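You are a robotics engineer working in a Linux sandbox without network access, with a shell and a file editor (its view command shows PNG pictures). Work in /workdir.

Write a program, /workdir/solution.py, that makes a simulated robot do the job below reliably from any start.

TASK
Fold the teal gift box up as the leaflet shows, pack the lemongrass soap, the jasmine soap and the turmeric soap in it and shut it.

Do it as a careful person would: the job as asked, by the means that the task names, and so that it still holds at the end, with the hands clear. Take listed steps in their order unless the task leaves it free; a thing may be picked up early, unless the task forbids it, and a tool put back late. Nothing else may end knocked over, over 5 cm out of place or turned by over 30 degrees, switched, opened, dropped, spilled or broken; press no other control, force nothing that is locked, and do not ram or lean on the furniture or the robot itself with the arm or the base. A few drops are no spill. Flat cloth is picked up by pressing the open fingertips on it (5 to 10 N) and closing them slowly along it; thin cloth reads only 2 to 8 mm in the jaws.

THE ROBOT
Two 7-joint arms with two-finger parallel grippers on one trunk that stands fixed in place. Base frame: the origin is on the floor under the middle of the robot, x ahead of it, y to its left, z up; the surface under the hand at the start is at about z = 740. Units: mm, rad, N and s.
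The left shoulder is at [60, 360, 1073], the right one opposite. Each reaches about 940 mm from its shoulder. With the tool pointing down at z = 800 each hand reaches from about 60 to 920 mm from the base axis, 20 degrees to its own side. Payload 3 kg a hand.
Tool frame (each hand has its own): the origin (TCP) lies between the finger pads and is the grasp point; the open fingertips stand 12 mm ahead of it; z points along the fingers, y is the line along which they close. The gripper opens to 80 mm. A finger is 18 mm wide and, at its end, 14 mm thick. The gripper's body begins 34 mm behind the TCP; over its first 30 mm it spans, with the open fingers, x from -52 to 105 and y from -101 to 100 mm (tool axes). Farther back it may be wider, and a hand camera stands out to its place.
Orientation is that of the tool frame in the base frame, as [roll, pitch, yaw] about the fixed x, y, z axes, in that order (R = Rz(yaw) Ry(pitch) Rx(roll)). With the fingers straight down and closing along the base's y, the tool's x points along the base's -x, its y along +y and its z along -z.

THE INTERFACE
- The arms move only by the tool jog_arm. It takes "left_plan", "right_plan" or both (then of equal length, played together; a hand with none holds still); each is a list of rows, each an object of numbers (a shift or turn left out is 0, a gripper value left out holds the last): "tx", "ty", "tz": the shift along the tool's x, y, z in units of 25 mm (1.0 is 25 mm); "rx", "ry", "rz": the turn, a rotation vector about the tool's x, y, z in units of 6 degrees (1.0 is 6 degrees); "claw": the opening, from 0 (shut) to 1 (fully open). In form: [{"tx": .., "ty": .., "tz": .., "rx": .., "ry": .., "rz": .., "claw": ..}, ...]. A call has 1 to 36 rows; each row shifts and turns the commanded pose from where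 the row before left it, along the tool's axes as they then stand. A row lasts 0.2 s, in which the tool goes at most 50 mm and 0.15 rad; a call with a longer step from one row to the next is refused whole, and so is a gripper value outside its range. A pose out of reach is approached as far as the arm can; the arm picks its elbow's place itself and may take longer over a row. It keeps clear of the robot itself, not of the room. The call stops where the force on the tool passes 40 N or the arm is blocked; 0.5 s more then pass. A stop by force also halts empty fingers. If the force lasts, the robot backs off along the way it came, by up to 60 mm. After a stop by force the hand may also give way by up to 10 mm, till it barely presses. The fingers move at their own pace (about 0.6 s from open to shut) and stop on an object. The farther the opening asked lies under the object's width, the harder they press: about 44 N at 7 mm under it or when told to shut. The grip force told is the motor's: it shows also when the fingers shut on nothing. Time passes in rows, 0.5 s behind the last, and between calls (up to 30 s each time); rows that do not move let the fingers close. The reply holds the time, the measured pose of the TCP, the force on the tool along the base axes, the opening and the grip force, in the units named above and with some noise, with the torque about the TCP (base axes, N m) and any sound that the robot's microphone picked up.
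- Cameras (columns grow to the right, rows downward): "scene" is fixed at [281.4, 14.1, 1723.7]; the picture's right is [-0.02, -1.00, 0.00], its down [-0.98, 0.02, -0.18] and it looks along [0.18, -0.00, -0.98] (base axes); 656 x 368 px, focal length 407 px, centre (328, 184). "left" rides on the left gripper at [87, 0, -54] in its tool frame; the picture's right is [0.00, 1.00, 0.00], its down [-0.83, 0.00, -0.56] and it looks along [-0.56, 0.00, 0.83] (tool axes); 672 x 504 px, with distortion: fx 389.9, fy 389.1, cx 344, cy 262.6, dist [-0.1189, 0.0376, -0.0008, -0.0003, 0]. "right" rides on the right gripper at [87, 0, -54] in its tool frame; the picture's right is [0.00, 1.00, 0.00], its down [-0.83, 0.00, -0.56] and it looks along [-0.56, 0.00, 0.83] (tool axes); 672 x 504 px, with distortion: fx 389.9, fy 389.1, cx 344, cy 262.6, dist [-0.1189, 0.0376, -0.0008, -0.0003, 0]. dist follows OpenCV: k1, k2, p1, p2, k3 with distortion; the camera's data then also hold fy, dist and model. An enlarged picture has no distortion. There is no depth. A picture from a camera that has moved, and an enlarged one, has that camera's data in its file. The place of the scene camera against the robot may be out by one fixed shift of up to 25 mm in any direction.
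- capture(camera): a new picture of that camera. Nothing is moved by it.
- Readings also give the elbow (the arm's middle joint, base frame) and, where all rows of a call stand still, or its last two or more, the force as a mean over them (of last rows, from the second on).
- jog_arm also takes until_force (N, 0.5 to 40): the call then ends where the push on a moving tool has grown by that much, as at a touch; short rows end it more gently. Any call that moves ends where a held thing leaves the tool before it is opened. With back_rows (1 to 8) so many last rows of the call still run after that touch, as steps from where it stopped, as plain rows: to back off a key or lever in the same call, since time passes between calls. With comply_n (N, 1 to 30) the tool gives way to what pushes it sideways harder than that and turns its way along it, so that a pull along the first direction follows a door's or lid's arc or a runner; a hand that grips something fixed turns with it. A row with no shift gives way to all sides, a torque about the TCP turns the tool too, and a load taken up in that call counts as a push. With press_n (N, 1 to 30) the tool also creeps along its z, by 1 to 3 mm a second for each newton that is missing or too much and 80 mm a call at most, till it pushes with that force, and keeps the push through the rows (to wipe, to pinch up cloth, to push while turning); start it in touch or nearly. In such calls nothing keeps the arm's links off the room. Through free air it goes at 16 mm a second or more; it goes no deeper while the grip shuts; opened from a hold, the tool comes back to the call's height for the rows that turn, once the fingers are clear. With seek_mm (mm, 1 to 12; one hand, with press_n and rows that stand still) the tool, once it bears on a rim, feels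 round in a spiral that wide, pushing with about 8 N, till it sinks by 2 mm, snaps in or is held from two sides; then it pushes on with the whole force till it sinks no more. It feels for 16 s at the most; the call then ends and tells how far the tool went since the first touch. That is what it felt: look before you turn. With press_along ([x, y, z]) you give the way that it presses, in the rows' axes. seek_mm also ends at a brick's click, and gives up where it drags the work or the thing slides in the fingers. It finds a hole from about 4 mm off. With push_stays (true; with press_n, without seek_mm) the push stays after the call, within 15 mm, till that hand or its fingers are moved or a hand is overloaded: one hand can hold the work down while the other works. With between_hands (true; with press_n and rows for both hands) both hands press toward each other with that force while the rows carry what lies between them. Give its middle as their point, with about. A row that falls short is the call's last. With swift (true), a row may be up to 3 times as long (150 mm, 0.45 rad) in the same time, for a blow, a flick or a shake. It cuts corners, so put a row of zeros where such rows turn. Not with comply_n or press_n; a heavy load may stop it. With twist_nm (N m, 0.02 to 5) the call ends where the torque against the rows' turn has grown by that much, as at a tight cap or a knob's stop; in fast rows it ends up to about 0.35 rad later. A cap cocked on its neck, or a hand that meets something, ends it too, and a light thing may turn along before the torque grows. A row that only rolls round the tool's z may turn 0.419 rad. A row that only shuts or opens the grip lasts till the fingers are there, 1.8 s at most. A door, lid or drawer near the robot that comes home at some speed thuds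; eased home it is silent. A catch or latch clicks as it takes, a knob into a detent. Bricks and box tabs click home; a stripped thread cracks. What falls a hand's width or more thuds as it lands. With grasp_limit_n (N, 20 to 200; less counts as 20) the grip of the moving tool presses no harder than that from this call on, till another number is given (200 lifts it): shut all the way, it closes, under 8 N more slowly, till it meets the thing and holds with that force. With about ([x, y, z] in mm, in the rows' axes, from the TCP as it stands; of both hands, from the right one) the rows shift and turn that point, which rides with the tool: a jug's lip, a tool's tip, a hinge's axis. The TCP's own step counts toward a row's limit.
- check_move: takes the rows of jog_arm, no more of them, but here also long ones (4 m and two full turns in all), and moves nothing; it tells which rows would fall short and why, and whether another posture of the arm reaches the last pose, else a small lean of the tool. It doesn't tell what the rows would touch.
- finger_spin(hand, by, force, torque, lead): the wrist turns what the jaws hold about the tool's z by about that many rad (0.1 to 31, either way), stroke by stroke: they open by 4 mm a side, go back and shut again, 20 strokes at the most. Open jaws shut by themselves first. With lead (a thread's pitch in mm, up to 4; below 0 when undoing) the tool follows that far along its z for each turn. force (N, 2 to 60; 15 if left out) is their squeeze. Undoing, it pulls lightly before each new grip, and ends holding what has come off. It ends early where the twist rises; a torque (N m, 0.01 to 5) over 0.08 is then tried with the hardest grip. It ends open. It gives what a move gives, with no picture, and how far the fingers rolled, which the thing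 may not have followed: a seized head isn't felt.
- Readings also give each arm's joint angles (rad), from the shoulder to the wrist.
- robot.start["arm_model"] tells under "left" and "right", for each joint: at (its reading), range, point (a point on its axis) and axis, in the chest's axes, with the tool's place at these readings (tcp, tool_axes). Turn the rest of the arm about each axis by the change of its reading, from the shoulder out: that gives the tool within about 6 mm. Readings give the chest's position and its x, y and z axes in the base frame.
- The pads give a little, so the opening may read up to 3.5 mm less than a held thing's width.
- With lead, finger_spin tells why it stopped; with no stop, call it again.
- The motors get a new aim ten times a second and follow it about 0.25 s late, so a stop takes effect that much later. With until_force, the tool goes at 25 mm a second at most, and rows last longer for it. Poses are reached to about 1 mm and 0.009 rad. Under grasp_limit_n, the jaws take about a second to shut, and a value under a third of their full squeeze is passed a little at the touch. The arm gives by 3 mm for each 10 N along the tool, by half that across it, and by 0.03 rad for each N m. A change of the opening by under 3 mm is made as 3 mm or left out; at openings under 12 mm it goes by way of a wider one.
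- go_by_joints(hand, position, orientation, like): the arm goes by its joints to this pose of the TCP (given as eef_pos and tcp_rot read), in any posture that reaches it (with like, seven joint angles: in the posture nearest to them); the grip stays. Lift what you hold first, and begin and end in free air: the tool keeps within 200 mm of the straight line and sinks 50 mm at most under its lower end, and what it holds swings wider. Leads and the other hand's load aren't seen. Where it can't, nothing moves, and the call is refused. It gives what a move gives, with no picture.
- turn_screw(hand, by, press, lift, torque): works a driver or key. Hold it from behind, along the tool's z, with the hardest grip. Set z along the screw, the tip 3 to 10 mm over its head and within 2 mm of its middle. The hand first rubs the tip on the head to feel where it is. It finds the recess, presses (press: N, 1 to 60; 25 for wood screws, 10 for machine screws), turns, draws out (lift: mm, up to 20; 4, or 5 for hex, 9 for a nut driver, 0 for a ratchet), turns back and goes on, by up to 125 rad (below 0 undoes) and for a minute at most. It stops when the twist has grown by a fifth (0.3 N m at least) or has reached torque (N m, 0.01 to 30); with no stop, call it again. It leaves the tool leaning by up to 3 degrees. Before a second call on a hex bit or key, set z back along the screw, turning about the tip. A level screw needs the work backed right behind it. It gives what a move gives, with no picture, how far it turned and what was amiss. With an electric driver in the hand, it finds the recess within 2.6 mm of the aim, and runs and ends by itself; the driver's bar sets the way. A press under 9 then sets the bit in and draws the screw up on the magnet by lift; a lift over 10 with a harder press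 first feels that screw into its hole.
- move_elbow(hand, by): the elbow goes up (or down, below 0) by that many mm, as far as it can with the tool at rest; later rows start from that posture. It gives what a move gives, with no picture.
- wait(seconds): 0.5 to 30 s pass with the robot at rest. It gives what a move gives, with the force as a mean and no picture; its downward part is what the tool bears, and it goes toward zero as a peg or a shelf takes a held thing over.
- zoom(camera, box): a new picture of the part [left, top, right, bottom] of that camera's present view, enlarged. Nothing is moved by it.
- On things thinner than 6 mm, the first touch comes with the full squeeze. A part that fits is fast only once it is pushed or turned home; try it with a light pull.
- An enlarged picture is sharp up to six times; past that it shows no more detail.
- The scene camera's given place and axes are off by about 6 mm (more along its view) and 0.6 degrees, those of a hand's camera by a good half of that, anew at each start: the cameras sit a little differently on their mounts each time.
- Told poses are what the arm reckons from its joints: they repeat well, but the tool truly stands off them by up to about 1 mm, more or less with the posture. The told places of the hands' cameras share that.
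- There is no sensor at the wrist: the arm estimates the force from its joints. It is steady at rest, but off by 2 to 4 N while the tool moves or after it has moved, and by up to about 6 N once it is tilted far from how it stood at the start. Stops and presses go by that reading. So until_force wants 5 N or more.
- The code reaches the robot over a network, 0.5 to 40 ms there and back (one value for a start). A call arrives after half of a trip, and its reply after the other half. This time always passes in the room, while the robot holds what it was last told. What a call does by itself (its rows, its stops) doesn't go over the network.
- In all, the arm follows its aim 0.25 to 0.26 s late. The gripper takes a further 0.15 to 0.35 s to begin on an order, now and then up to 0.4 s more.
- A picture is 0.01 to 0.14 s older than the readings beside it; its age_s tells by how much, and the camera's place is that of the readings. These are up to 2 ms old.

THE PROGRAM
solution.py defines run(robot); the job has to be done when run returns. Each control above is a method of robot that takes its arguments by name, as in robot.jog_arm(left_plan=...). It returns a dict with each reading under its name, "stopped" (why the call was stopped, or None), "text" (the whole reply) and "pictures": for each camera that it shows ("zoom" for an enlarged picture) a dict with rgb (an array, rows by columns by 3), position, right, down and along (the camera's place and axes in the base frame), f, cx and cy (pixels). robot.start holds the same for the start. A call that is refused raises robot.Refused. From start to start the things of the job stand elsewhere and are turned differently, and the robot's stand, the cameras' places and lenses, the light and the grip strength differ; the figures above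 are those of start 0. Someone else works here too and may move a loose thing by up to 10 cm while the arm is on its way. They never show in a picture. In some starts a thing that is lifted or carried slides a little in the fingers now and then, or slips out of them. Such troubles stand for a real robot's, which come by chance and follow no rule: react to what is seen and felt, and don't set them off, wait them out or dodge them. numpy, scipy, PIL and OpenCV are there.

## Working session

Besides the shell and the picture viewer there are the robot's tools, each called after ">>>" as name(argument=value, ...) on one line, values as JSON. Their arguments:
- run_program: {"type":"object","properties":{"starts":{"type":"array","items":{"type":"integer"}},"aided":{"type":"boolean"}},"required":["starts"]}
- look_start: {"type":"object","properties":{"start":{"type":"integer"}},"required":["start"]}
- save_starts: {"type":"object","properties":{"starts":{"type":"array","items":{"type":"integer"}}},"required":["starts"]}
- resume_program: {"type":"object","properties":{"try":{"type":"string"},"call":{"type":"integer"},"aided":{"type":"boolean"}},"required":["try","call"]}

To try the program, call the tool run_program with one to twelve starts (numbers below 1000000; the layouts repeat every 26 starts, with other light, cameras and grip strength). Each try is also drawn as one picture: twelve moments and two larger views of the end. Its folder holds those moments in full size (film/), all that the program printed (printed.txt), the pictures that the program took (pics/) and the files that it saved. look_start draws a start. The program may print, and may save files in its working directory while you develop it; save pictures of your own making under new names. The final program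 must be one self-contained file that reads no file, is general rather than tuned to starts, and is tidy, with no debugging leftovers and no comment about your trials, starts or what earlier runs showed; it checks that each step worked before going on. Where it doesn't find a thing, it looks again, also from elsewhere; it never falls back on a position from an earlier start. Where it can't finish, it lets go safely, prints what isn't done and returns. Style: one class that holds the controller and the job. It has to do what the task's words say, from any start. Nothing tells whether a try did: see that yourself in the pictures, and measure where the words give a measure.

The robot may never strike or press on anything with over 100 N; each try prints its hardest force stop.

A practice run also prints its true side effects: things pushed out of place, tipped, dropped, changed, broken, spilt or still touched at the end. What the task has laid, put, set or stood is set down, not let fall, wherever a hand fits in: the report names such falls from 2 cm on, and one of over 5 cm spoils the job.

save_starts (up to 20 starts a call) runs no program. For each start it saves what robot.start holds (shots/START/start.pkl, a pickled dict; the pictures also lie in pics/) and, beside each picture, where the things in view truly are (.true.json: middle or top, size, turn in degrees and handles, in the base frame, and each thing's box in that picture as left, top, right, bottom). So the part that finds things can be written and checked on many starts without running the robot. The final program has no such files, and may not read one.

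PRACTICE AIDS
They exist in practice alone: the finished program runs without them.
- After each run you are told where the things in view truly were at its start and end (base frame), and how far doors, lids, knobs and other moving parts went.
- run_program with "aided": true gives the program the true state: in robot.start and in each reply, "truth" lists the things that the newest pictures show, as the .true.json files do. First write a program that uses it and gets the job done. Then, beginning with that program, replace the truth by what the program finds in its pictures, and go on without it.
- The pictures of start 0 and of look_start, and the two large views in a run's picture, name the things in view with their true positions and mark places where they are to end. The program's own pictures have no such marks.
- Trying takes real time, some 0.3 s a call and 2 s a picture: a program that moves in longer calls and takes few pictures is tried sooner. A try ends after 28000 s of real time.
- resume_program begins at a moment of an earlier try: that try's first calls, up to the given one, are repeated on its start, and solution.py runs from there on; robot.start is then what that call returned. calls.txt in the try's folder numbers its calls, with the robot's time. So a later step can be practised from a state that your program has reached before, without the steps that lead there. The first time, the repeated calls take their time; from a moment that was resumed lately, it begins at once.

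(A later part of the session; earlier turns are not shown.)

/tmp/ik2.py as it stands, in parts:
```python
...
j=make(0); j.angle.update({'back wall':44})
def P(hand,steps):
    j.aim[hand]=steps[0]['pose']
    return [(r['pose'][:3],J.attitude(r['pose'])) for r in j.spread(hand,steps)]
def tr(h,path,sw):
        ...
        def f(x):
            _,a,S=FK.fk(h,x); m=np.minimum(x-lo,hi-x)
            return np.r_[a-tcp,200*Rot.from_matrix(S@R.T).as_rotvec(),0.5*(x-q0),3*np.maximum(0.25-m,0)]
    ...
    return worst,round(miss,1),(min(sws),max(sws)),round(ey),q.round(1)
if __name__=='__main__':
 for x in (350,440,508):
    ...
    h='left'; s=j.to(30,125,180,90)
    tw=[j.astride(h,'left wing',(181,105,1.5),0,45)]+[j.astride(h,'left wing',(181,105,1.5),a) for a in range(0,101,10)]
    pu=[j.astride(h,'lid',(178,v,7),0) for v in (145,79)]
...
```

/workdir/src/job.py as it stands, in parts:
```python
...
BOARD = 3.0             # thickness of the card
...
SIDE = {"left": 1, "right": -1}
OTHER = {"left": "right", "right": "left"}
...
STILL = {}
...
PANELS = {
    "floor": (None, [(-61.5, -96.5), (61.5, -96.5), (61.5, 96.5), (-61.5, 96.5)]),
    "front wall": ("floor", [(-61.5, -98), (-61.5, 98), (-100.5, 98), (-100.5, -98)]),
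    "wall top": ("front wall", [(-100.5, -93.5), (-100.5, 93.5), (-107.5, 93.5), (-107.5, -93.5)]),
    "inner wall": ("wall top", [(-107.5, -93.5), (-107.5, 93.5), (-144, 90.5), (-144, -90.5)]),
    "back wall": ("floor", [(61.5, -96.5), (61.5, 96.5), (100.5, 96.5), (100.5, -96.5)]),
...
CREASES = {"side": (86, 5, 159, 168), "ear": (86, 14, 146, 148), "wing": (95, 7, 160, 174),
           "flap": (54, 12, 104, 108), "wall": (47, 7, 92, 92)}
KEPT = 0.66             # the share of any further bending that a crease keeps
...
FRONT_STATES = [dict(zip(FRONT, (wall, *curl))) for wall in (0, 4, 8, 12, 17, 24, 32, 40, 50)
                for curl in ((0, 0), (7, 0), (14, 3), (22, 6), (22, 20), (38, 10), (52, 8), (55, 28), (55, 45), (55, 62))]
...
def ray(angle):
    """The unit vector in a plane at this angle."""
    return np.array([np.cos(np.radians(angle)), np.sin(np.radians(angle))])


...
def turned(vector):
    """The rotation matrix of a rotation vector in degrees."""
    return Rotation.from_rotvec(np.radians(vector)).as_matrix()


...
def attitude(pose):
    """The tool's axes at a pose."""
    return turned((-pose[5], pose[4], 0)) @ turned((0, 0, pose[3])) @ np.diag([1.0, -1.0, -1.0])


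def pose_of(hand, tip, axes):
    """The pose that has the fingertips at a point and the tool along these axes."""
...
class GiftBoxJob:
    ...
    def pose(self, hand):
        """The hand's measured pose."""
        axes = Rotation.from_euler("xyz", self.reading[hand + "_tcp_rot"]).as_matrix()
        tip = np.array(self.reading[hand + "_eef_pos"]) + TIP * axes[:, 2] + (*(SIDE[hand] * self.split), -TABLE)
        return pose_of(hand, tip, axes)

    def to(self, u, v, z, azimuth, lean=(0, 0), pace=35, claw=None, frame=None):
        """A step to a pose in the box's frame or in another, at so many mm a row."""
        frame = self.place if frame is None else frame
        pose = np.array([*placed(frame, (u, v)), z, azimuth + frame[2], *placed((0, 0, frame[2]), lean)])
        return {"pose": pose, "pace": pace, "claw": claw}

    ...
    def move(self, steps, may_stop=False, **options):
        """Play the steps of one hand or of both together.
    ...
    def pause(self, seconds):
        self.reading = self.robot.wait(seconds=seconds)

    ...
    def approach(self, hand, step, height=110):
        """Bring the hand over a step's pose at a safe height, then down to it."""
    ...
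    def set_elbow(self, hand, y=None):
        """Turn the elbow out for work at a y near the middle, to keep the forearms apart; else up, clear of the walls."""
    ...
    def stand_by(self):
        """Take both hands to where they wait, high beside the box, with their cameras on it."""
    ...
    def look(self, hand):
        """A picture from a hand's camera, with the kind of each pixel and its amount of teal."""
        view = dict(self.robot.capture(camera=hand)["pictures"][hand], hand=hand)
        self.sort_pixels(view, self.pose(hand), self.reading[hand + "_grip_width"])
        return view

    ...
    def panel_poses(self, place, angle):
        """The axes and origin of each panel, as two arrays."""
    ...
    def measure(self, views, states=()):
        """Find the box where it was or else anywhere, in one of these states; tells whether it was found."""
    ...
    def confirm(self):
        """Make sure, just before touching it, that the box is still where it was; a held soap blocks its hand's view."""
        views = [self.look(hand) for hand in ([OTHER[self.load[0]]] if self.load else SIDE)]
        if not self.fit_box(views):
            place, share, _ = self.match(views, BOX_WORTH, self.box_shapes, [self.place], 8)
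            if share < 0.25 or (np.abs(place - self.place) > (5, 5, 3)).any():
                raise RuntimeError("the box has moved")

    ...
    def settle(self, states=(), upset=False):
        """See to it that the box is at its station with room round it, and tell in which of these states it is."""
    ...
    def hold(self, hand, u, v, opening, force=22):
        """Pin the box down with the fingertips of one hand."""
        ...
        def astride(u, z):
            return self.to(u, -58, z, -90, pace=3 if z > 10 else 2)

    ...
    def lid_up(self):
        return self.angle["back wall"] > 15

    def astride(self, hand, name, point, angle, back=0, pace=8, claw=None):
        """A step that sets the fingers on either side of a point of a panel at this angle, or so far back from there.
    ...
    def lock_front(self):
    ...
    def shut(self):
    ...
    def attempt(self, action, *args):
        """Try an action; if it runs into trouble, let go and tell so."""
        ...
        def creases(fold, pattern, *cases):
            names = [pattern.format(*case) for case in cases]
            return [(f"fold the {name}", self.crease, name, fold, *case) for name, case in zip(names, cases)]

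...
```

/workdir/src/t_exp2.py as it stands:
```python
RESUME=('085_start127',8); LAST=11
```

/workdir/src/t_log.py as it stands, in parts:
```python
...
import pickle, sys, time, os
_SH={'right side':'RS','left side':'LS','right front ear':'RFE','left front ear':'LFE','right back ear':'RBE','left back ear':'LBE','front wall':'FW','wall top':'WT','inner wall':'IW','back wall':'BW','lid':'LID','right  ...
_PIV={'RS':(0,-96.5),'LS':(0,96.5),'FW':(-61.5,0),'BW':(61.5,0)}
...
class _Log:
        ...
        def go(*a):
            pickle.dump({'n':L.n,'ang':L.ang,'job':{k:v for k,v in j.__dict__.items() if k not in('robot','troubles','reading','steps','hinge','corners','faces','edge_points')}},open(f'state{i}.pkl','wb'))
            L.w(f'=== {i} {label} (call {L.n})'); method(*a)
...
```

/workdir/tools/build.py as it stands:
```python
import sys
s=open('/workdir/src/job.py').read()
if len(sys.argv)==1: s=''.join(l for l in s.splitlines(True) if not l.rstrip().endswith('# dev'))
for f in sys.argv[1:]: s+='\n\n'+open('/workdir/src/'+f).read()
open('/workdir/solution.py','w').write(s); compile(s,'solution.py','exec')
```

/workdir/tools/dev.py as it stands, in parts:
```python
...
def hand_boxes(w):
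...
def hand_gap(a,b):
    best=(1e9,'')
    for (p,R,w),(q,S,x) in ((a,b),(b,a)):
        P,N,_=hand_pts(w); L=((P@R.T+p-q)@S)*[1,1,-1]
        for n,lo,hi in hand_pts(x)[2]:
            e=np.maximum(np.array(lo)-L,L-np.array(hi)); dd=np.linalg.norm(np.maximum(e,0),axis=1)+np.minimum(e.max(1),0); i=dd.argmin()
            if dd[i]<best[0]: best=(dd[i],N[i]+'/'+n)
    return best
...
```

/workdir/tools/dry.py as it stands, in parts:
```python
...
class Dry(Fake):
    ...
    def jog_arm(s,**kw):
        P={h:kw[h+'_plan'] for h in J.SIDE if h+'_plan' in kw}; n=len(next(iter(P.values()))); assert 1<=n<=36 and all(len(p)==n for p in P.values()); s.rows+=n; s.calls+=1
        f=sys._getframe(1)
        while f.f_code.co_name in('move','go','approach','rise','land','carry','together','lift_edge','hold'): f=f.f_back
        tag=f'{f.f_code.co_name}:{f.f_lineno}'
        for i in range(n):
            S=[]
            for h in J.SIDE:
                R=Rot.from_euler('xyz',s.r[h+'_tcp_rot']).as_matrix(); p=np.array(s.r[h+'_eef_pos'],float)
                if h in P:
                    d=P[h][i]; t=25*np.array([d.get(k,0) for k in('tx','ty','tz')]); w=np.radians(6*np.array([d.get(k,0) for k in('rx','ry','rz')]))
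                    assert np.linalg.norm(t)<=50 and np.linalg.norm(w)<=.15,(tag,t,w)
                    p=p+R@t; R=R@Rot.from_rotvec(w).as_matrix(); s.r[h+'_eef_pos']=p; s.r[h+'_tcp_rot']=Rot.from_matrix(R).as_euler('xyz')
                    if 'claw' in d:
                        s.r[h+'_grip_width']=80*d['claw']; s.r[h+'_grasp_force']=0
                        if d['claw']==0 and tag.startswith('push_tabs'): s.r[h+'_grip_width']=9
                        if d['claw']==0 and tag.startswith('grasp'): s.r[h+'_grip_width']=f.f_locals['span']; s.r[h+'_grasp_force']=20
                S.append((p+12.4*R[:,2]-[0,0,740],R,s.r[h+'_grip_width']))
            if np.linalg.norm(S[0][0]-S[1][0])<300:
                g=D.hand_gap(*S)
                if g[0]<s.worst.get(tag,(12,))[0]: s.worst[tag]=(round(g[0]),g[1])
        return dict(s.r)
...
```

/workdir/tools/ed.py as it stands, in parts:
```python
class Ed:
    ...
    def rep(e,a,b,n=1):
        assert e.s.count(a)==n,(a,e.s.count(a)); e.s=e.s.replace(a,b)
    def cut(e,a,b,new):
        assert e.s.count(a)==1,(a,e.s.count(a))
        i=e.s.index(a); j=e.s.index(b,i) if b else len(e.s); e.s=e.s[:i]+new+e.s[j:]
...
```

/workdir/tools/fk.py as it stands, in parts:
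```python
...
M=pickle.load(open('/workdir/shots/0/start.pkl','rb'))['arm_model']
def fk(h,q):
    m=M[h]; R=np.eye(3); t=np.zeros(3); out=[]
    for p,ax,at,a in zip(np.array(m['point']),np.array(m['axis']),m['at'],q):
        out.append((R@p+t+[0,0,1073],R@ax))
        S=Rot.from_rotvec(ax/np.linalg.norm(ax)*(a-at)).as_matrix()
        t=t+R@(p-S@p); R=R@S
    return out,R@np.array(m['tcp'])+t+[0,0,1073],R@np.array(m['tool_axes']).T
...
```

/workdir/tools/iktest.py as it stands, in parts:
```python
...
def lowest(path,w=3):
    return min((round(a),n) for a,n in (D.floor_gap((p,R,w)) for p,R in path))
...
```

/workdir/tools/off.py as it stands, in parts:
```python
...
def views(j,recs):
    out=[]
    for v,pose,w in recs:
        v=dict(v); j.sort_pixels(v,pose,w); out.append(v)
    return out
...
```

```bash
cd /workdir && grep -n -A32 "^def hand_pts\|^def parts\|^def floor_gap\|^def hand_gap\|^BOX\|^PARTS\|^def hand_" tools/dev.py | cut -c1-260 | head -70
```

```text
98:def hand_boxes(w):
99-    g=w/2
100-    B=[('body',(-19,-101,46),(19,101,112)),('flange',(-32,-32,98),(32,32,115)),('bump',(-53,-17,55),(-30,17,92)),
101-       ('cam',(74,-15,62),(106,15,94)),('stalk',(30,-5,80),(78,5,108)),('l7',(-40,-40,112),(40,40,260)),('l7b',(-25,-90,122),(25,0,170))]
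102-    for sg in (1,-1):
103-        a,b=sorted((sg*g,sg*(g+13.5))); B.append(('tip',(-8.8,a,0),(8.8,b,18)))
104-        a,b=sorted((sg*(g+6),sg*(g+19))); B.append(('fin',(-10,a,19),(10,b,28)))
105-        a,b=sorted((sg*(g+10),sg*(g+25))); B.append(('fin',(-11,a,28),(11,b,46)))
106-    return B
107-def box_pts(lo,hi,st=8):
108-    ax=[np.linspace(l,h,max(2,int(np.ceil((h-l)/st))+1)) for l,h in zip(lo,hi)]
109-    G=np.stack(np.meshgrid(*ax,indexing='ij'),-1).reshape(-1,3)
110-    k=((G==np.array(lo))|(G==np.array(hi))).sum(1)>=2
111-    return G[k]
112-_c={}
113:def hand_pts(w):
114-    w=round(w)
115-    if w not in _c:
116-        B=hand_boxes(w); P=[box_pts(l,h) for n,l,h in B]
117-        _c[w]=(np.vstack(P)*[1,1,-1],np.concatenate([[n]*len(p) for (n,_,_),p in zip(B,P)]),B)
118-    return _c[w]
119:def hand_gap(a,b):
120-    best=(1e9,'')
121-    for (p,R,w),(q,S,x) in ((a,b),(b,a)):
122-        P,N,_=hand_pts(w); L=((P@R.T+p-q)@S)*[1,1,-1]
123-        for n,lo,hi in hand_pts(x)[2]:
124-            e=np.maximum(np.array(lo)-L,L-np.array(hi)); dd=np.linalg.norm(np.maximum(e,0),axis=1)+np.minimum(e.max(1),0); i=dd.argmin()
125-            if dd[i]<best[0]: best=(dd[i],N[i]+'/'+n)
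126-    return best
127:def floor_gap(a):
128-    p,R,w=a; P,N,_=hand_pts(w); z=(P@R.T+p)[:,2]; z=np.where(N=='tip',1e9,z); return z.min(),N[z.argmin()]
129-_go=Dev.go
130-def go(s,left=None,right=None,step=35,**kw):
131-    P={h:s.plan(h,w,step) if w else [(*s.cmd[h],None)] for h,w in (('left',left),('right',right))}
132-    w={h:s.r[h+'_grip_width'] for h in P}; worst=(1e9,''); fl=(1e9,'')
133-    for i in range(max(map(len,P.values()))):
134-        S=[]
135-        for h in P:
136-            p,R,c=P[h][min(i,len(P[h])-1)]
137-            if c is not None: w[h]=c
138-            S.append((p+TIP*R[:,2]-[0,0,740],R,w[h])); fl=min(fl,floor_gap(S[-1]))
139-        if np.linalg.norm(S[0][0]-S[1][0])<330: worst=min(worst,hand_gap(*S))
140-    if worst[0]<8 or fl[0]<3: print('   CLEARANCE hands %.0f %s floor %.0f %s'%(*worst,*fl))
141-    if worst[0]<0 or fl[0]<-4: raise SystemExit('collision')
142-    return _go(s,left,right,step,**kw)
143-Dev.go=go
144-def ori(az,tilt=0,lean=None):
145-    """camera side towards azimuth az (deg from +u towards +v); the wrist leans by tilt towards azimuth lean (default az)"""
146-    lean=az if lean is None else lean
147-    return RZ(lean)@RY(tilt)@RZ(az-lean+180)@D
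148-
149-def P(p,R,step=35,claw=None): return (np.array(p,float),R,claw,step)
150-def tipdrop(R,w=0):
151-    return 8*abs(R[2,0])+(w/2+13.5)*abs(R[2,1])
152-def press(s,h,uv,R,force=22,z0=3,w=0):
153-    z=z0+tipdrop(R,w); u,v=uv
154-    for k in range(3):
155-        ok=s.mv(h,[P((u,v,z+6),R),P((u,v,z+2),R,2),P((u,v,z-.8),R,.6),P((u,v,z-force/3.2),R,2),{},{}])
156-        if ok: return
157-Dev.press=press
158-def up(s,h,dz=10,step=10):
159-    s.mv(h,[P(s.tip(h)+[0,0,dz],s.ori(h),step)])
```

```bash
cd /workdir && cat > /tmp/ik4.py <<'EOF'
import sys; sys.path.insert(0,'/tmp')
from ik2 import *
def astr(hand,name,point,angle,back,slant,flip):
    poses=j.panel_poses(j.place,{**j.angle,name:angle}); axes,origin=(p[list(J.PANELS).index(name)] for p in poses)
    tool=axes@J.turned((0,0,J.SIDE[hand]*slant))@J.attitude((0,0,0,J.SIDE[hand]*90*flip,90,0))
    return {'pose':J.pose_of(hand,axes@point+origin-back*tool[:,2],tool),'pace':20,'claw':None}
def surf(skip):
    out=[];N=[]
    for (n,(par,o)),ax,org in zip(J.PANELS.items(),*j.panel_poses(j.place,j.angle)):
        if n in skip: continue
        o=np.float32(o); g=np.stack(np.meshgrid(np.arange(o[:,0].min(),o[:,0].max()+1,3),np.arange(o[:,1].min(),o[:,1].max()+1,3)),-1).reshape(-1,2)
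        g=g[[cv2.pointPolygonTest(o,tuple(map(float,p)),False)>=0 for p in g]]
        for z in (0,3): out.append(np.insert(g,2,z,1)@ax.T+org); N+=[n]*len(g)
    return np.vstack(out),np.array(N)
def gap(pose,w,S):
    L=((S[0]-pose[:3])@J.attitude(pose))*[1,1,-1]; best=(99,)
    for n,lo,hi in D.hand_boxes(w):
        e=np.maximum(np.array(lo)-L,L-np.array(hi)); d=np.linalg.norm(np.maximum(e,0),axis=1)+np.minimum(e.max(1),0); i=d.argmin()
        best=min(best,(round(d[i],1),n,str(S[1][i])))
    return best
j.angle.update({'left side':90,'right side':90,**J.FRONT_STATES[-1],**{f'{a} {b} ear':88 for a in J.SIDE for b in('back','front')}})
if __name__=='__main__':
 j.angle.update({'left wing':95,'right wing':95})
 for slant,flip,v in ((45,1,15),(45,-1,15),(45,-1,-10),(50,-1,-15),(55,-1,-20),(60,-1,-25)):
  j.place=np.array([440,0,0.]); h='left'; s=j.to(30,125,180,90); S=surf(['flap'])
  pin=j.to(-5,-35,4,-135,8*J.ray(-135))['pose']
  print(slant,flip,v)
  for a in (0,50,96,104):
    p=astr(h,'flap',(231,v,1.5),a,0,slant,flip)['pose']
    print('   ',a,gap(p,3,S),gap(p,30,S),D.hand_gap((p[:3],J.attitude(p),3),(pin[:3],J.attitude(pin),60)))
  for x in (350,508):
    j.place=np.array([x,0,0.]); s=j.to(30,125,180,90)
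    fl=[astr(h,'flap',(229,v,1.5),0,45,slant,flip)]+[astr(h,'flap',(229,v,1.5),a,0,slant,flip) for a in range(0,106,15)]
    print('   ',x,tr(h,P(h,[s]+fl),0),lowest(P(h,fl),22),[round(f['pose'][3]) for f in fl[::4]])
EOF
./py /tmp/ik4.py | sed 's/np.float64//g; s/np.str_//g; s/array//'
```

```text
45 1 15
    0 ((13.3), 'tip', 'lid') ((19.0), 'tip', 'lid') ((141.29496687921224), 'tip/bump')
    50 ((11.4), 'tip', 'lid') ((16.8), 'tip', 'lid') ((80.03419518607052), 'body/l7')
    96 ((8.2), 'tip', 'lid') ((6.8), 'tip', 'lid') ((48.307018457638605), 'body/bump')
    104 ((5.9), 'tip', 'lid') ((2.9), 'tip', 'lid') ((53.55707482687726), 'body/bump')
    350 (((0.0), 5), (1.2), (-39, 1), 351, ([ 1.7,  0.7, -1. ,  2.5,  2.9,  1. , -3.6])) (38, ('body')) [110, 90, 64]
    508 (((0.18), 5), (0.0), (-40, 22), 324, ([ 1.3,  0.9, -0.9,  2. ,  2.7,  1. , -3.4])) (38, ('body')) [110, 90, 64]
45 -1 15
    0 ((13.3), 'tip', 'lid') ((19.0), 'tip', 'lid') ((141.29496687921224), 'tip/bump')
    50 ((11.4), 'tip', 'lid') ((15.3), 'bump', 'left wing') ((80.03419518607053), 'body/l7')
    96 ((-2.4), 'bump', 'left wing') ((-2.4), 'bump', 'left wing') ((41.433299413126676), 'cam/l7')
    104 ((-6.3), 'bump', 'left wing') ((-6.3), 'bump', 'left wing') ((32.4805319480882), 'cam/l7')
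    350 (((0.05), 5), (0.0), (-6, 0), 351, ([ 0.8,  0.3, -0.2,  2.5,  2.8,  0.9, -1. ])) (38, ('body')) [290, 270, 244]
    508 (((0.17), 7), (0.0), (-21, 0), 303, ([ 0.9,  0.7, -0.5,  2. ,  2.6,  0.8, -0.6])) (38, ('body')) [290, 270, 244]
45 -1 -10
    0 ((13.3), 'tip', 'lid') ((19.0), 'tip', 'lid') ((129.94155831821382), 'body/l7')
    50 ((11.5), 'tip', 'lid') ((16.8), 'tip', 'lid') ((62.528563521078766), 'body/l7')
    96 ((6.2), 'bump', 'left wing') ((6.2), 'bump', 'left wing') ((25.054832978425708), 'l7/cam')
    104 ((4.0), 'bump', 'left wing') ((3.1), 'tip', 'lid') ((15.032002888162975), 'cam/l7')
    350 (((0.0), 5), (0.0), (-7, 0), 351, ([ 0.9,  0.4, -0.2,  2.4,  2.9,  0.8, -1. ])) (38, ('body')) [290, 270, 244]
    508 (((0.13), 7), (0.0), (-27, 0), 303, ([ 1.1,  0.7, -0.6,  2. ,  2.6,  0.8, -0.5])) (38, ('body')) [290, 270, 244]
50 -1 -15
    0 ((12.8), 'tip', 'lid') ((14.3), 'bump', 'lid') ((125.25976438804544), 'body/l7')
    50 ((11.0), 'tip', 'lid') ((12.4), 'bump', 'lid') ((61.61608346052594), 'body/l7')
    96 ((2.4), 'bump', 'left wing') ((2.4), 'bump', 'left wing') ((26.90844321096236), 'cam/l7')
    104 ((-0.1), 'bump', 'left wing') ((-0.1), 'bump', 'left wing') ((17.63134849544827), 'cam/l7')
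    350 (((0.12), 5), (0.0), (-5, 0), 351, ([ 0.7,  0.4, -0.1,  2.4,  2.7,  0.9, -1. ])) (36, ('body')) [292, 270, 240]
    508 (((0.19), 7), (0.0), (-15, 0), 303, ([ 0.8,  0.7, -0.4,  1.9,  2.5,  0.8, -0.6])) (36, ('body')) [292, 270, 240]
55 -1 -20
    0 ((7.6), 'bump', 'lid') ((7.6), 'bump', 'lid') ((120.05294978743623), 'body/l7')
    50 ((5.8), 'bump', 'lid') ((5.8), 'bump', 'lid') ((60.550681050413885), 'body/l7')
    96 ((2.4), 'bump', 'lid') ((2.4), 'bump', 'lid') ((30.092813902719996), 'cam/l7')
    104 ((0.4), 'bump', 'lid') ((0.4), 'bump', 'lid') ((20.876933439037693), 'cam/l7')
    350 (((0.23), 5), (0.0), (-4, 0), 351, ([ 0.7,  0.4, -0.1,  2.4,  2.6,  1. , -0.9])) (34, ('body')) [295, 271, 237]
    508 (((0.24), 7), (0.0), (-3, 2), 303, ([ 0.5,  0.7,  0. ,  1.9,  2.4,  0.8, -0.7])) (34, ('body')) [295, 271, 237]
60 -1 -25
    0 ((1.1), 'bump', 'lid') ((1.1), 'bump', 'lid') ((114.55261436999669), 'body/l7')
    50 ((-0.3), 'bump', 'lid') ((-0.3), 'bump', 'lid') ((58.239327631057996), 'bump/body')
    96 ((-1.9), 'bump', 'lid') ((-1.9), 'bump', 'lid') ((31.34448523666751), 'body/bump')
    104 ((-3.5), 'bump', 'lid') ((-3.5), 'bump', 'lid') ((24.660308567274242), 'cam/l7')
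    350 (((0.32), 4), (0.0), (-4, 0), 351, ([ 0.7,  0.4, -0.1,  2.4,  2.5,  1. , -0.9])) (32, ('body')) [298, 271, 234]
    508 (((0.29), 7), (0.0), (-1, 4), 303, ([ 0.3,  0.7,  0.1,  1.9,  2.2,  0.9, -0.7])) (32, ('body')) [298, 271, 234]
```

```bash
cd /workdir && cat > /tmp/ik5.py <<'EOF'
import sys; sys.path.insert(0,'/tmp')
from ik4 import *
j.angle.update({'left wing':95,'right wing':95})
for slant,flip,v,low in ((45,1,15,44),(45,1,15,25),(45,1,15,15),(30,1,25,25),(30,1,25,15),(15,1,30,15),(0,1,30,15)):
  h='left'; print(slant,flip,v,low)
  def A(a,back=0):
      j.angle['back wall']=44+(low-44)*min(1,max(0,(a-40)/64)); return astr(h,'flap',(229,v,1.5),a,back,slant,flip)
  j.place=np.array([440,0,0.]); pin=j.to(-5,-35,4,-135,8*J.ray(-135))['pose']
  p=A(104)['pose']; S=surf(['flap']); print('   ',gap(p,3,S),D.hand_gap((p[:3],J.attitude(p),3),(pin[:3],J.attitude(pin),60)))
  for x in (350,440,508):
    j.place=np.array([x,0,0.]); s=j.to(30,125,180,90)
    fl=[A(0,45)]+[A(a) for a in np.linspace(0,104,9)]
    print('   ',x,tr(h,P(h,[s]+fl),0),lowest(P(h,fl),22),[round(f['pose'][3]) for f in fl[::4]])
EOF
./py /tmp/ik5.py | sed 's/np.float64//g; s/np.str_//g; s/array//'; ./py -c "
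import fk; print(fk.M['left']['range'])"
```

```text
45 1 15 44
    ((4.0), 'tip', 'lid') ((54.947799545709415), 'bump/body')
    350 (((0.0), 5), (0.1), (-38, 1), 351, ([ 1.8,  0.7, -1.1,  2.5,  2.9,  1. , -3.6])) (40, ('body')) [110, 93, 71]
    440 (((0.11), 5), (0.0), (-41, 9), 319, ([ 1.6,  0.9, -1. ,  2.3,  2.8,  1. , -3.5])) (40, ('body')) [110, 93, 71]
    508 (((0.17), 7), (0.0), (-39, 21), 321, ([ 1.3,  0.9, -0.9,  2. ,  2.7,  1. , -3.4])) (40, ('body')) [110, 93, 71]
45 1 15 25
    ((4.0), 'tip', 'lid') ((67.50511548078367), 'body/bump')
    350 (((0.21), 7), (0.0), (-15, 1), 351, ([ 1.1,  0.5, -0.5,  2.3,  2.5,  0.8, -3.4])) (29, ('body')) [110, 93, 77]
    440 (((0.2), 7), (0.0), (-3, 11), 319, ([ 0.6,  0.6, -0.1,  2. ,  2.3,  0.6, -3.4])) (29, ('body')) [110, 93, 77]
    508 (((0.21), 7), (0.0), (0, 28), 330, ([ 0.1,  0.8,  0.4,  1.7,  2. ,  0.3, -3.4])) (29, ('body')) [110, 93, 77]
45 1 15 15
    ((4.0), 'tip', 'lid') ((74.15488416991303), 'body/bump')
    350 (((0.29), 7), (0.0), (-2, 1), 351, ([ 0.6,  0.5, -0. ,  2.2,  2.2,  0.6, -3.4])) (20, ('cam')) [110, 93, 81]
    440 (((0.41), 7), (0.0), (0, 13), 319, ([ 0.2,  0.7,  0.3,  1.9,  1.9,  0.4, -3.2])) (20, ('cam')) [110, 93, 81]
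    508 (((0.56), 2), (0.0), (0, 31), 332, ([-0.1,  1. ,  0.7,  1.7,  1.4,  0.2, -3. ])) (20, ('cam')) [110, 93, 81]
30 1 25 25
    ((5.8), 'tip', 'lid') ((61.61356230102209), 'bump/body')
    350 (((0.23), 7), (0.0), (-20, 4), 351, ([ 1.3,  0.6, -0.7,  2.2,  2.6,  0.5, -3.4])) (38, ('body')) [103, 92, 82]
    440 (((0.03), 6), (0.0), (0, 38), 360, ([-0.1,  0.9,  0.7,  2.2,  0.2, -0.6, -1.8])) (38, ('body')) [103, 92, 82]
    508 (((0.0), 4), (166.2), (-146, 145), 316, ([ 0.4,  1.7, -1.1,  0.1,  1.6,  1.2, -1.6])) (38, ('body')) [103, 92, 82]
30 1 25 15
    ((5.8), 'tip', 'lid') ((69.47905647807276), 'body/bump')
    350 (((0.28), 7), (0.0), (-3, 5), 351, ([ 0.7,  0.5, -0.1,  2.1,  2.4,  0.3, -3.4])) (32, ('body')) [103, 92, 84]
    440 (((0.21), 6), (0.0), (0, 41), 356, ([-0.2,  1. ,  0.9,  2. ,  0.8, -0.4, -2.4])) (32, ('body')) [103, 92, 84]
    508 (((0.0), 4), (135.3), (-146, 145), 316, ([ 0.4,  1.7, -1.1,  0.1,  1.6,  1.3, -1.6])) (32, ('body')) [103, 92, 84]
15 1 30 15
    ((7.9), 'tip', 'lid') ((57.78794180201204), 'body/bump')
    350 (((0.2), 6), (0.0), (-1, 5), 351, ([ 0.5,  0.6,  0.1,  2.3,  0.4, -0.4, -1.5])) (40, ('body')) [96, 91, 87]
    440 (((0.37), 6), (0.0), (0, 8), 319, ([ 0.5,  0.7,  0.1,  2.1,  0.3, -0.2, -1.4])) (40, ('body')) [96, 91, 87]
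    508 (((0.0), 4), (129.3), (-152, 136), 303, ([ 0.5,  1.7, -1.5,  0.1,  1.6,  1.3, -1.2])) (40, ('body')) [96, 91, 87]
0 1 30 15
    ((10.0), 'tip', 'lid') ((37.27646714644247), 'body/bump')
    350 (((0.32), 4), (0.0), (-22, 0), 351, ([ 1.3,  0.7, -0.6,  2.3, -0.1, -0.1, -0.6])) (46, ('body')) [90, 90, 90]
    440 (((0.0), 4), (150.1), (-148, 107), 319, ([ 0.6,  1.7,  1.2,  0.1, -1.6,  1.6, -0.8])) (46, ('body')) [90, 90, 90]
    508 (((0.0), 4), (110.5), (-166, 115), 303, ([ 0.5,  1.7,  1.3,  0.1, -1.6,  1.4, -0.9])) (46, ('body')) [90, 90, 90]
[[-2.86234, 2.86234], [-1.72788, 1.72788], [-2.86234, 2.86234], [0.10472, 3.03687], [-2.86234, 2.86234], [-0.57596, 3.12414], [-3.64774, 2.07694]]
```

```bash
cd /workdir && grep -h "fold_ear" runs/08[0-5]*/log.txt | grep -o " w[0-9]/[0-9]*" | sort | uniq -c; cat > /tmp/e.py <<'EOF'
from ed import Ed
with Ed() as e:
    e.cut('    def astride(self, hand, name, point, angle, back=0','    def lock_front(self):','''    def astride(self, hand, name, point, angles, back=0, pace=8, claw=None):
        """A step that sets the fingers on either side of a panel's point, or so far back from there, at these angles.

        The hand lies in the panel's plane and comes slantwise from its own side.
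        """
        poses = self.panel_poses(self.place, {**self.angle, **angles})
        axes, origin = (part[list(PANELS).index(name)] for part in poses)
        tool = axes @ turned((0, 0, SIDE[hand] * 45)) @ attitude((0, 0, 0, SIDE[hand] * 90, 90, 0))
        return {"pose": pose_of(hand, axes @ point + origin - back * tool[:, 2], tool), "pace": pace, "claw": claw}

    def twist(self, hand, name, point, final, dip=0):
        """Pinch a panel of the raised lid and swing it round its crease; the lid dips meanwhile, to spare the wrist."""
        def at(angle, back=0, **options):
            wall = self.angle["back wall"] - dip * max(2 * angle / final - 1, 0)
            return self.astride(hand, name, (*point, BOARD / 2), {name: angle, "back wall": wall}, back, **options)

        first = self.angle[name]
        self.stand_by()
        self.set_elbow(hand)
        self.hold(OTHER[hand], -5, -SIDE[hand] * 35, 60, 26)
        self.approach(hand, at(first, 45, claw=36), height=210)
        self.go(hand, at(first))
        self.pinch(hand, name)
        self.go(hand, *map(at, np.arange(first + 7, final, 7)), at(final), STILL)
        self.pause(3)
        self.go(hand, *map(at, np.arange(final - 7, final / 2, -7)), {"claw": 30}, STILL, at(final / 2, 50))
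        self.angle[name] = final / 2

    def fold_wings(self):
        """Bend each wing half way, then push both over at once, so that the box stays, and squeeze them to the lid."""
        def at(hand, v, pace, claw=None):
            """One finger passes behind the lid and the other meets the wing."""
            return self.astride(hand, "lid", (178, SIDE[hand] * v, 7), {}, pace=pace, claw=claw)

        for hand, sign in SIDE.items():
            if self.angle[f"{hand} wing"] < 42:
                self.twist(hand, f"{hand} wing", (181, sign * 105), 100)
        self.stand_by()
        for hand in SIDE:
            self.set_elbow(hand)
        self.confirm()
        for hand in SIDE:
            self.approach(hand, at(hand, 145, 20, 22), height=210)
        self.move({hand: [at(hand, 120, 8), at(hand, 100, 3), STILL] for hand in SIDE})  # dev
        self.move({hand: [at(hand, 90, 3), STILL] for hand in SIDE})  # dev
        self.move({hand: [at(hand, 79, 3), STILL] for hand in SIDE})
        gap = BOARD + 20 * np.tan(np.radians(180 - self.bend["wing"]))
        self.move({hand: [{"claw": gap}, STILL, STILL] for hand in SIDE})
        self.pause(8)
        self.move({hand: [{"claw": 24}, STILL, at(hand, 105, 3), at(hand, 150, 15)] for hand in SIDE})

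    def fold_flap(self):
        """Crease the flap only lightly: its spring against the front wall is what keeps the lid shut."""
        self.twist("left", "flap", (229, 15), self.bend["flap"], dip=20)

    def crease(self, names, fold, *args):
        """Fold panels of one kind, further each time, till they keep their angle."""
        kind = names[0].split()[-1]
        wanted, slack, _, most = CREASES[kind]
        for _ in range(5):
            folded = self.attempt(fold, *args)
            if folded:
                self.angle.update(dict.fromkeys(names, wanted))
            for name in names:
                self.settle([{name: angle} for angle in range(0, 126, 3)], upset=not folded)
            least = min(self.angle[name] for name in names)
            if least >= wanted - slack:
                return
            if folded and least > wanted / 2:
                self.bend[kind] = min(most, self.bend[kind] + (wanted - least) / KEPT)
        raise RuntimeError(f"the {' or the '.join(names)} does not stay folded")

''')
    e.rep('''    def lift_edge(self''','''    def pinch(self, hand, name):
        self.go(hand, {"claw": 0}, STILL)
        if self.reading[hand + "_grip_width"] < BOARD / 3:
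            raise RuntimeError(f"the {name} is not in the fingers")

    def lift_edge(self''')
    e.rep('''        self.go(hand, {"claw": 0}, STILL, *map(at, np.arange(first + 7.5''','''        self.pinch(hand, f"{hand} {end} ear")
        self.go(hand, *map(at, np.arange(first + 7.5''')
    e.rep('''at(0, start, pace=6), {"claw": 17}, {"claw": 0}, STILL)
''','''at(0, start, pace=6), {"claw": 17})
        self.pinch("left", "front wall")
''')
    e.rep('''                views = [self.look(hand) for hand in SIDE]
                if self.measure(views, states) and not''','''                views = [self.look(hand) for hand in SIDE]
                if states and self.lid_up() and not self.packed:
                    views.append(self.face_lid())
                if self.measure(views, states) and not''')
    e.rep('''    def find_table(self, views):''','''    def face_lid(self):
        """A picture from over the box's middle, which alone shows how the wings stand on the raised lid."""
        self.move({"left": [self.to(77, 10, 214, 180)], "right": [self.to(30, -185, 180, -90)]})
        view = self.look("left")
        self.stand_by()
        return view

    def find_table(self, views):''')
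    e.cut('''        def creases(fold, pattern, *cases):''','''                *((f"pack the''','''        return [("make room for the work", self.prepare),
                *((f"fold the {hand} side", self.crease, [f"{hand} side"], self.fold_side, hand) for hand in SIDE),
                *((f"fold the {hand} {end} ear", self.crease, [f"{hand} {end} ear"], self.fold_ear, hand, end)
                  for hand in SIDE for end in ("back", "front")),
                ("lock the front wall", self.lock_front),
                ("fold the back wall", self.crease, ["back wall"], self.fold_back),
                ("fold the wings", self.crease, ["left wing", "right wing"], self.fold_wings),
                ("fold the flap", self.crease, ["flap"], self.fold_flap),
''')
EOF
cat tools/ed.py; ./py /tmp/e.py && sed -i "s/if d\['claw'\]==0 and tag.startswith('push_tabs')/if d['claw']==0 and tag.startswith(('push_tabs','pinch'))/" tools/dry.py && ./py tools/dry.py 23 300 && echo "RESUME=('089_start127',9); LAST=10" > src/t_exp2.py && ./py tools/build.py t_log.py t_exp2.py
```

```text
      1  w2/20
      6  w2/21
     17  w2/22
      1  w2/27
     26  w2/28
     12  w2/29
      2  w2/30
     13  w2/31
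      2  w2/32
      1  w2/34
      7  w2/35
class Ed:
    def __init__(e,p='/workdir/src/job.py'): e.p=p; e.s=open(p).read()
    def rep(e,a,b,n=1):
        assert e.s.count(a)==n,(a,e.s.count(a)); e.s=e.s.replace(a,b)
    def cut(e,a,b,new):
        assert e.s.count(a)==1,(a,e.s.count(a))
        i=e.s.index(a); j=e.s.index(b,i) if b else len(e.s); e.s=e.s[:i]+new+e.s[j:]
    def __enter__(e): return e
    def __exit__(e,t,*a):
        if t is None: compile(e.s,'x','exec'); open(e.p,'w').write(e.s)
slide_box [482.   0.   0.] 
The box is folded, packed and shut.
2676 276 {'fold_side:1054': (7, 'l7/body'), 'fold_side:1056': (7, 'l7/body'), 'fold_ear:1071': (8, 'body/bump'), 'close_lid:1351': (8, 'bump/body'), 'close_lid:1352': (8, 'bump/body')}
```

>>> resume_program(try="089_start127", call=262, aided=true)

```text
start 127: the program ran to its end; ended at 1210 s after 276 calls; force stops 0; side effects: none; picture: runs/090_start127/film.png
truly, at the start (base frame, mm): teal gift box middle [389.0, -9.0, 741.0], turned -99.0 degrees; lemongrass soap middle [386.0, 365.0, 752.0], turned -115.0 degrees; teal gift box inside top [391.0, -9.0, 743.0], turned -99.0 degrees; jasmine soap middle [497.0, 265.0, 752.0], turned 127.0 degrees; turmeric soap middle [468.0, -222.0, 752.0], turned -11.0 degrees; leaflet middle [737.0, -106.0, 873.0], turned -100.0 degrees; teal gift box right lid wing middle [531.0, -138.0, 741.0], turned to 0.0 degrees (shut 90.0, open 0.0); teal gift box lid flap middle [616.0, -44.0, 741.0], turned to 0.0 degrees (shut 90.0, open 0.0); teal gift box lid middle [545.0, -33.0, 741.0], turned to -0.0 degrees (shut 90.0, open 0.0); teal gift box right back ear middle [451.0, -136.0, 741.0], turned to 0.0 degrees (shut 90.0, open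 0.0); teal gift box back wall middle [470.0, -21.0, 741.0], turned to -0.0 degrees (shut 90.0, open 0.0); teal gift box right side middle [372.0, -124.0, 741.0], turned to 0.0 degrees (shut 90.0, open 0.0); teal gift box left back ear middle [487.0, 93.0, 741.0], turned to 0.0 degrees (shut 90.0, open 0.0); teal gift box left side middle [407.0, 106.0, 741.0], turned to 0.0 degrees (shut 90.0, open 0.0); teal gift box left lid wing middle [564.0, 72.0, 741.0], turned to 0.0 degrees (shut 90.0, open 0.0); teal gift box left front ear middle [326.0, 118.0, 741.0], turned to 0.0 degrees (shut 90.0, open 0.0)
truly, at the end (base frame, mm): teal gift box middle [350.0, -3.0, 741.0], turned -89.0 degrees; lemongrass soap middle [386.0, 365.0, 752.0], turned -115.0 degrees; teal gift box inside top [351.0, -3.0, 743.0], turned -89.0 degrees; jasmine soap middle [497.0, 265.0, 752.0], turned 127.0 degrees; turmeric soap middle [468.0, -222.0, 752.0], turned -11.0 degrees; teal gift box left lid wing middle [474.0, 98.0, 816.0], turned to 62.7 degrees (shut 90.0, open 0.0); teal gift box right lid wing middle [478.0, -98.0, 816.0], turned to 63.3 degrees (shut 90.0, open 0.0); teal gift box right side middle [352.0, -99.0, 761.0], turned to 89.5 degrees (shut 90.0, open 0.0); teal gift box left side middle [348.0, 94.0, 761.0], turned to 89.3 degrees (shut 90.0, open 0.0); teal gift box right back ear middle [411.0, -76.0, 761.0], turned to 85.4 degrees (shut 90.0, open 0.0); teal gift box left back ear middle [408.0, 73.0, 761.0], turned to 85.3 degrees (shut 90.0, open 0.0); teal gift box lid middle [483.0, 0.0, 805.0], turned to -1.0 degrees (shut 90.0, open 0.0); teal gift box lid flap middle [536.0, 1.0, 853.0], turned to 0.0 degrees (shut 90.0, open 0.0); teal gift box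 wall top middle [291.0, -4.0, 781.0], turned to 84.7 degrees (shut 90.0, open 0.0); teal gift box back wall middle [426.0, -1.0, 755.0], turned to 42.3 degrees (shut 90.0, open 0.0); teal gift box inner wall middle [295.0, -4.0, 762.0], turned to 94.2 degrees (shut 90.0, open 0.0)
truly, parts that move: teal gift box right lid wing turns from 90 (shut) to 0 (open) degrees: 0 at the start, -0.4 to 107.6 on the way, 63.3 at the end; teal gift box lid flap turns from 90 (shut) to 0 (open) degrees: 0 at the start, 0 to 0 on the way, 0 at the end; teal gift box lid turns from 90 (shut) to 0 (open) degrees: -0 at the start, -1.4 to 2.3 on the way, -1 at the end; teal gift box right back ear turns from 90 (shut) to 0 (open) degrees: 0 at the start, 0 to 89.5 on the way, 85.4 at the end; teal gift box back wall turns from 90 (shut) to 0 (open) degrees: -0 at the start, -0 to 89.7 on the way, 42.3 at the end; teal gift box right side turns from 90 (shut) to 0 (open) degrees: 0 at the start, 0 to 89.6 on the way, 89.5 at the end; teal gift box left back ear turns from 90 (shut) to 0 (open) degrees: 0 at the start, 0 to 89.5 on the way, 85.3 at the end; teal gift box left side turns from 90 (shut) to 0 (open) degrees: 0 at the start, 0 to 89.3 on the way, 89.3 at the end
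Giving up: the left wing or the right wing does not stay folded. Not done: fold the wings; fold the flap
537 calls RW63 FL0 LID-1 RBE85 BW42 RS90 LBE85 LS89 LW63 LFE90 FW89 WT85 IW94 RFE90
```

```bash
cd /workdir && grep -v "approach\|set_elbow\|stand_by" runs/090_start127/log.txt | head -60 | cut -c1-250
```

```text
=== 9 fold the wings (call 262)
   fit [269, 270] True [(111, 115), (186, 189)] [353.5 -0.9 0.2] err[-0.7 -0.1 0.2] sp[0.4 -1.3] BW44/44
271 618s land:249<hold:1001 R[-4.5 -34.9 3.4]a-135 F[-1 -2 23] w60/0 s23y331 err[0.3 -0.1 0.2] 
274 624s twist:1196<fold_wings:1211 L[147.2 104.5 84.3]a110 F[-1 2 2] w36/0 s-9y271 err[0.2 -0.5 -0.3] 
275 626s pinch:1004<twist:1197 L[146.9 104.6 84.5]a110 F[-1 1 2] w3/28 s-9y271 err[0.2 -0.5 -0.3] 
276 632s twist:1198<fold_wings:1211 L[138.8 90.4 93.9]a187 F[-4 -1 -2] w3/27 s-17y190 err[-0.1 -1.3 -0.2] LW99
277 636s twist:1199<fold_wings:1211 L[139.2 90.4 93.7]a187 F[-4 -1 -2] w3/29 s-17y190 R[-3.8 -34.1 3.4]a-135 F[1 0 22] w60/0 s23y331 err[-0.1 -1.3 -0.2] 
278 641s twist:1200<fold_wings:1211 L[147.9 123.1 136.4]a152 F[-0 -1 -1] w30/0 s-4y287 err[-0.9 -1.1 0.4] LW51
   fit [288, 289] True [(91, 97), (176, 180)] [352.0 -0.9 0.1] err[-0.8 -0.7 0.1] sp[0.7 -1.1] BW45/45
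290 672s land:249<hold:1001 L[-5.2 34.7 3.3]a135 F[-0 1 23] w60/0 s23y329 err[1.0 -0.7 0.1] 
293 678s twist:1196<fold_wings:1211 R[146.7 -104.3 85.5]a-109 F[-2 0 1] w36/0 s-9y271 err[1.0 -0.7 0.1] 
294 680s pinch:1004<twist:1197 R[146.9 -105.0 86.1]a-109 F[-2 1 1] w3/29 s-9y272 err[1.0 -0.7 0.1] 
295 686s twist:1198<fold_wings:1211 R[138.3 -90.3 95.0]a-187 F[-3 0 -1] w3/28 s-16y192 err[1.0 0.0 0.1] RW99 BW43
296 690s twist:1199<fold_wings:1211 L[-4.9 34.2 3.3]a135 F[1 -1 22] w60/0 s23y328 R[138.4 -90.2 95.0]a-187 F[-2 0 -1] w3/28 s-16y192 err[0.7 0.0 0.0] 
297 695s twist:1200<fold_wings:1211 R[146.7 -123.1 137.4]a-151 F[-2 3 -0] w30/0 s-4y288 err[0.4 -0.5 -0.2] RW51 BW44
   fit [307, 308] True [(197, 205), (306, 312)] [349.7 -0.5 0.2] err[-0.4 -0.3 0.1] sp[0.6 -1.1] BW44/44
313 738s fold_wings:1218<crease:1235 L[141.7 100.6 86.3]a110 F[-2 5 0] w22/0 s-9y266 R[141.7 -100.6 87.2]a-110 F[-0 -4 2] w22/0 s-9y268 err[4.6 3.0 -1.6] RW85 BW42 LW86
314 739s fold_wings:1219<crease:1235 L[142.6 97.3 86.3]a110 F[-3 19 0] w22/0 s-9y265 R[143.0 -96.9 86.6]a-109 F[-1 -16 1] w22/0 s-9y267 err[16.6 0.7 -0.4] RW92 BW47 LW92
315 741s fold_wings:1220<crease:1235 L[144.8 96.7 85.8]a110 F[-3 39 1] w22/0 s-9y265 R[145.3 -96.5 86.2]a-109 F[-2 -36 2] w22/0 s-10y263 err[17.6 0.7 -0.4] RW94 LW94
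316 742s fold_wings:1222<crease:1235 L[144.7 96.8 85.8]a110 F[-3 38 2] w10/0 s-9y265 R[146.1 -97.0 86.4]a-110 F[-2 -36 1] w10/0 s-10y263 err[19.1 2.4 -0.8] t2 LID2 BW44
317 751s fold_wings:1223<crease:1235 L[144.8 96.8 85.9]a110 F[-3 38 2] w10/0 s-9y265 R[146.1 -96.9 86.4]a-110 F[-2 -36 1] w10/0 s-10y263 err[19.1 2.4 -0.8] t1 
318 755s fold_wings:1224<crease:1235 L[140.8 150.2 86.9]a110 F[-1 -1 1] w24/0 s-11y281 R[141.6 -150.2 86.9]a-110 F[-1 1 1] w24/0 s-10y283 err[26.3 0.7 -0.1] RW55 LID-1 LW56
329 781s face_lid:593<settle:978 L[76.9 9.9 214.1]a180 F[-1 2 -2] w80/0 s14y351 R[30.3 -184.6 180.0]a-90 F[-2 2 -2] w80/0 s46y569 err[26.3 0.7 -0.1] 
   fit [327, 328, 330] False [(107, 331), (97, 236)] [349.7 -0.5 0.2] err[26.3 0.7 -0.1] sp[0.6 -1.1] BW44/44
   read LW 114/55.6
   fit [327, 328, 330] False [(89, 149), (108, 392)] [349.7 -0.5 0.2] err[26.3 0.7 -0.1] sp[0.6 -1.1] LW114/56
   fit [327, 328, 330] True [(131, 157), (377, 468)] [322.7 -1.9 0.4] err[-0.7 -0.5 0.1] sp[0.3 -0.7] LW93/56
   read LW 57/55.6
   fit [327, 328, 330] True [(243, 319), (268, 291)] [322.5 -1.5 0.5] err[-0.9 -0.2 0.2] sp[0.2 -0.7] LW56/56
333 790s stand_back:306<overview:587 L[58.0 126.6 270.1]a90 F[-1 0 -1] w80/0 s47y552 R[56.7 -124.9 270.1]a-90 F[0 1 -1] w80/0 s48y553 err[-0.9 -0.2 0.2] 
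336 802s stand_back:309<overview:587 L[231.2 379.4 399.8]a90 F[-2 -2 -1] w80/0 s4y377 R[225.1 -380.1 399.6]a-90 F[-2 0 -0] w80/0 s4y376 err[-0.5 -0.5 0.5] 
339 804s stand_back:309<overview:587 L[229.7 199.0 399.8]a90 F[-0 1 -1] w80/0 s0y339 R[226.0 -200.0 400.2]a-90 F[0 4 0] w80/0 s0y338 err[-0.5 -0.5 0.5] 
   fit [337, 338, 340, 341] True [(83, 118), (298, 303)] [321.8 -1.8 0.6] err[-1.2 -0.8 0.6] sp[0.3 -0.0] LW60/56
   read LW 66/55.6
   fit [337, 338, 340, 341] True [(101, 144), (294, 300)] [321.8 -1.6 0.5] err[-1.2 -0.6 0.5] sp[0.3 0.6] RS92/90 LW67/56
   soap lemongrass [337, 338, 340, 341] True [385.4 366.4 154.5] err[-0.6 1.4 -0.5] z12
   soap jasmine [337, 338, 340, 341] True [495.7 267.0 38.3] err[-1.3 2.0 1.3] z12
   soap turmeric [337, 338, 340, 341] True [467.8 -223.7 79.2] err[-0.2 -1.7 0.2] z12
   fit [344, 345] False [(21, 41), (163, 165)] [321.8 -1.6 0.5] err[-1.6 -0.2 0.2] sp[0.3 0.6] RS92/90 LW67/56
346 817s drag_box:948<arrange:961 R[-24.7 1.9 28.5]a-90 F[-0 1 1] w26/0 s3y222 err[-33.8 -0.6 0.3] 
347 818s drag_box:950<arrange:961 R[-25.0 1.3 90.7]a-90 F[-3 1 -1] w26/0 s2y264 err[-33.8 -0.6 0.3] 
348 821s stand_back:306<overview:587 L[196.5 201.0 400.0]a90 F[1 -0 -1] w80/0 s0y339 R[-57.3 0.4 271.3]a-90 F[-1 2 1] w26/0 s-5y354 err[-1.6 0.7 -0.3] 
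349 823s stand_back:309<overview:587 L[196.4 199.5 400.2]a90 F[0 0 -0] w80/0 s0y339 R[196.5 -200.2 400.0]a-90 F[-0 2 1] w80/0 s0y337 err[-1.7 0.7 -0.3] 
   fit [350, 351] True [(81, 110), (209, 213)] [354.6 0.6 0.0] err[-1.0 1.2 -0.3] sp[0.2 0.9] LW67/56
362 846s face_lid:593<settle:978 L[77.3 10.0 214.4]a180 F[-0 -0 -1] w80/0 s15y353 R[30.5 -185.0 180.5]a-90 F[0 3 -2] w80/0 s47y568 err[-1.0 1.4 -0.2] 
   fit [360, 361, 363] True [(270, 322), (267, 308)] [354.7 -0.8 0.2] err[-0.9 0.1 -0.0] sp[0.3 -0.9] LW58/56
   read LW 57/55.5
   fit [360, 361, 363] True [(261, 309), (270, 306)] [354.7 -1.0 0.1] err[-0.9 -0.2 -0.1] sp[0.2 -1.0] LW56/56
370 856s face_lid:593<settle:978 L[77.0 10.6 213.8]a180 F[-0 0 -2] w80/0 s14y349 R[30.2 -184.4 180.1]a-90 F[-0 3 1] w80/0 s47y570 err[-0.9 -0.2 -0.1] 
   fit [368, 369, 371] True [(248, 297), (269, 304)] [354.8 -0.9 0.1] err[-0.8 -0.1 -0.1] sp[0.3 -1.0] LW55/56
   read RW 57/55.4
   fit [368, 369, 371] True [(273, 278), (283, 317)] [354.7 -1.6 0.2] err[-0.9 -0.8 -0.1] sp[0.4 -1.4] RW57/55
   fit [380, 381] True [(166, 170), (288, 291)] [354.9 -1.2 0.2] err[-0.7 -0.4 0.0] sp[0.6 -1.0] RW58/55
386 888s fold_wings:1218<crease:1235 L[141.7 100.6 86.2]a110 F[-1 2 1] w22/0 s-9y268 R[141.8 -101.2 86.2]a-110 F[-3 -2 2] w22/0 s-9y268 err[4.2 4.3 -2.1] t1 RW86 LW86
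387 890s fold_wings:1219<crease:1235 L[143.3 96.7 85.6]a111 F[-1 16 2] w22/0 s-9y267 R[143.5 -96.9 85.6]a-110 F[-3 -13 1] w22/0 s-9y267 err[0.8 1.2 -0.3] t1 RW95 BW42 LW95
388 891s fold_wings:1220<crease:1235 L[146.6 96.5 84.8]a112 F[-2 36 2] w22/1 s-10y262 R[146.4 -96.4 84.9]a-111 F[-4 -33 -0] w23/1 s-9y267 err[-1.2 0.5 -0.4] t1 LW96
389 893s fold_wings:1222<crease:1235 L[146.3 96.9 84.9]a111 F[-2 38 1] w6/4 s-10y262 R[146.6 -96.6 85.0]a-110 F[-4 -35 -0] w7/3 s-9y267 err[0.5 1.1 -0.7] t1 RW105 LW107
390 901s fold_wings:1223<crease:1235 L[146.3 96.9 84.9]a111 F[-2 38 1] w6/3 s-10y262 R[146.6 -96.6 85.0]a-110 F[-4 -35 -0] w7/3 s-9y267 err[0.3 1.1 -0.7] t1 
391 905s fold_wings:1224<crease:1235 L[141.6 150.1 85.4]a110 F[-1 0 1] w24/0 s-11y282 R[141.6 -149.4 86.2]a-110 F[-1 4 -1] w23/0 s-10y283 err[1.8 -1.4 0.3] RW62 LW63
402 932s face_lid:593<settle:978 L[77.0 10.7 214.0]a181 F[-0 1 -2] w80/0 s15y354 R[30.0 -184.6 180.8]a-90 F[-0 3 -1] w80/0 s47y570 err[1.8 -1.4 0.3] 
```

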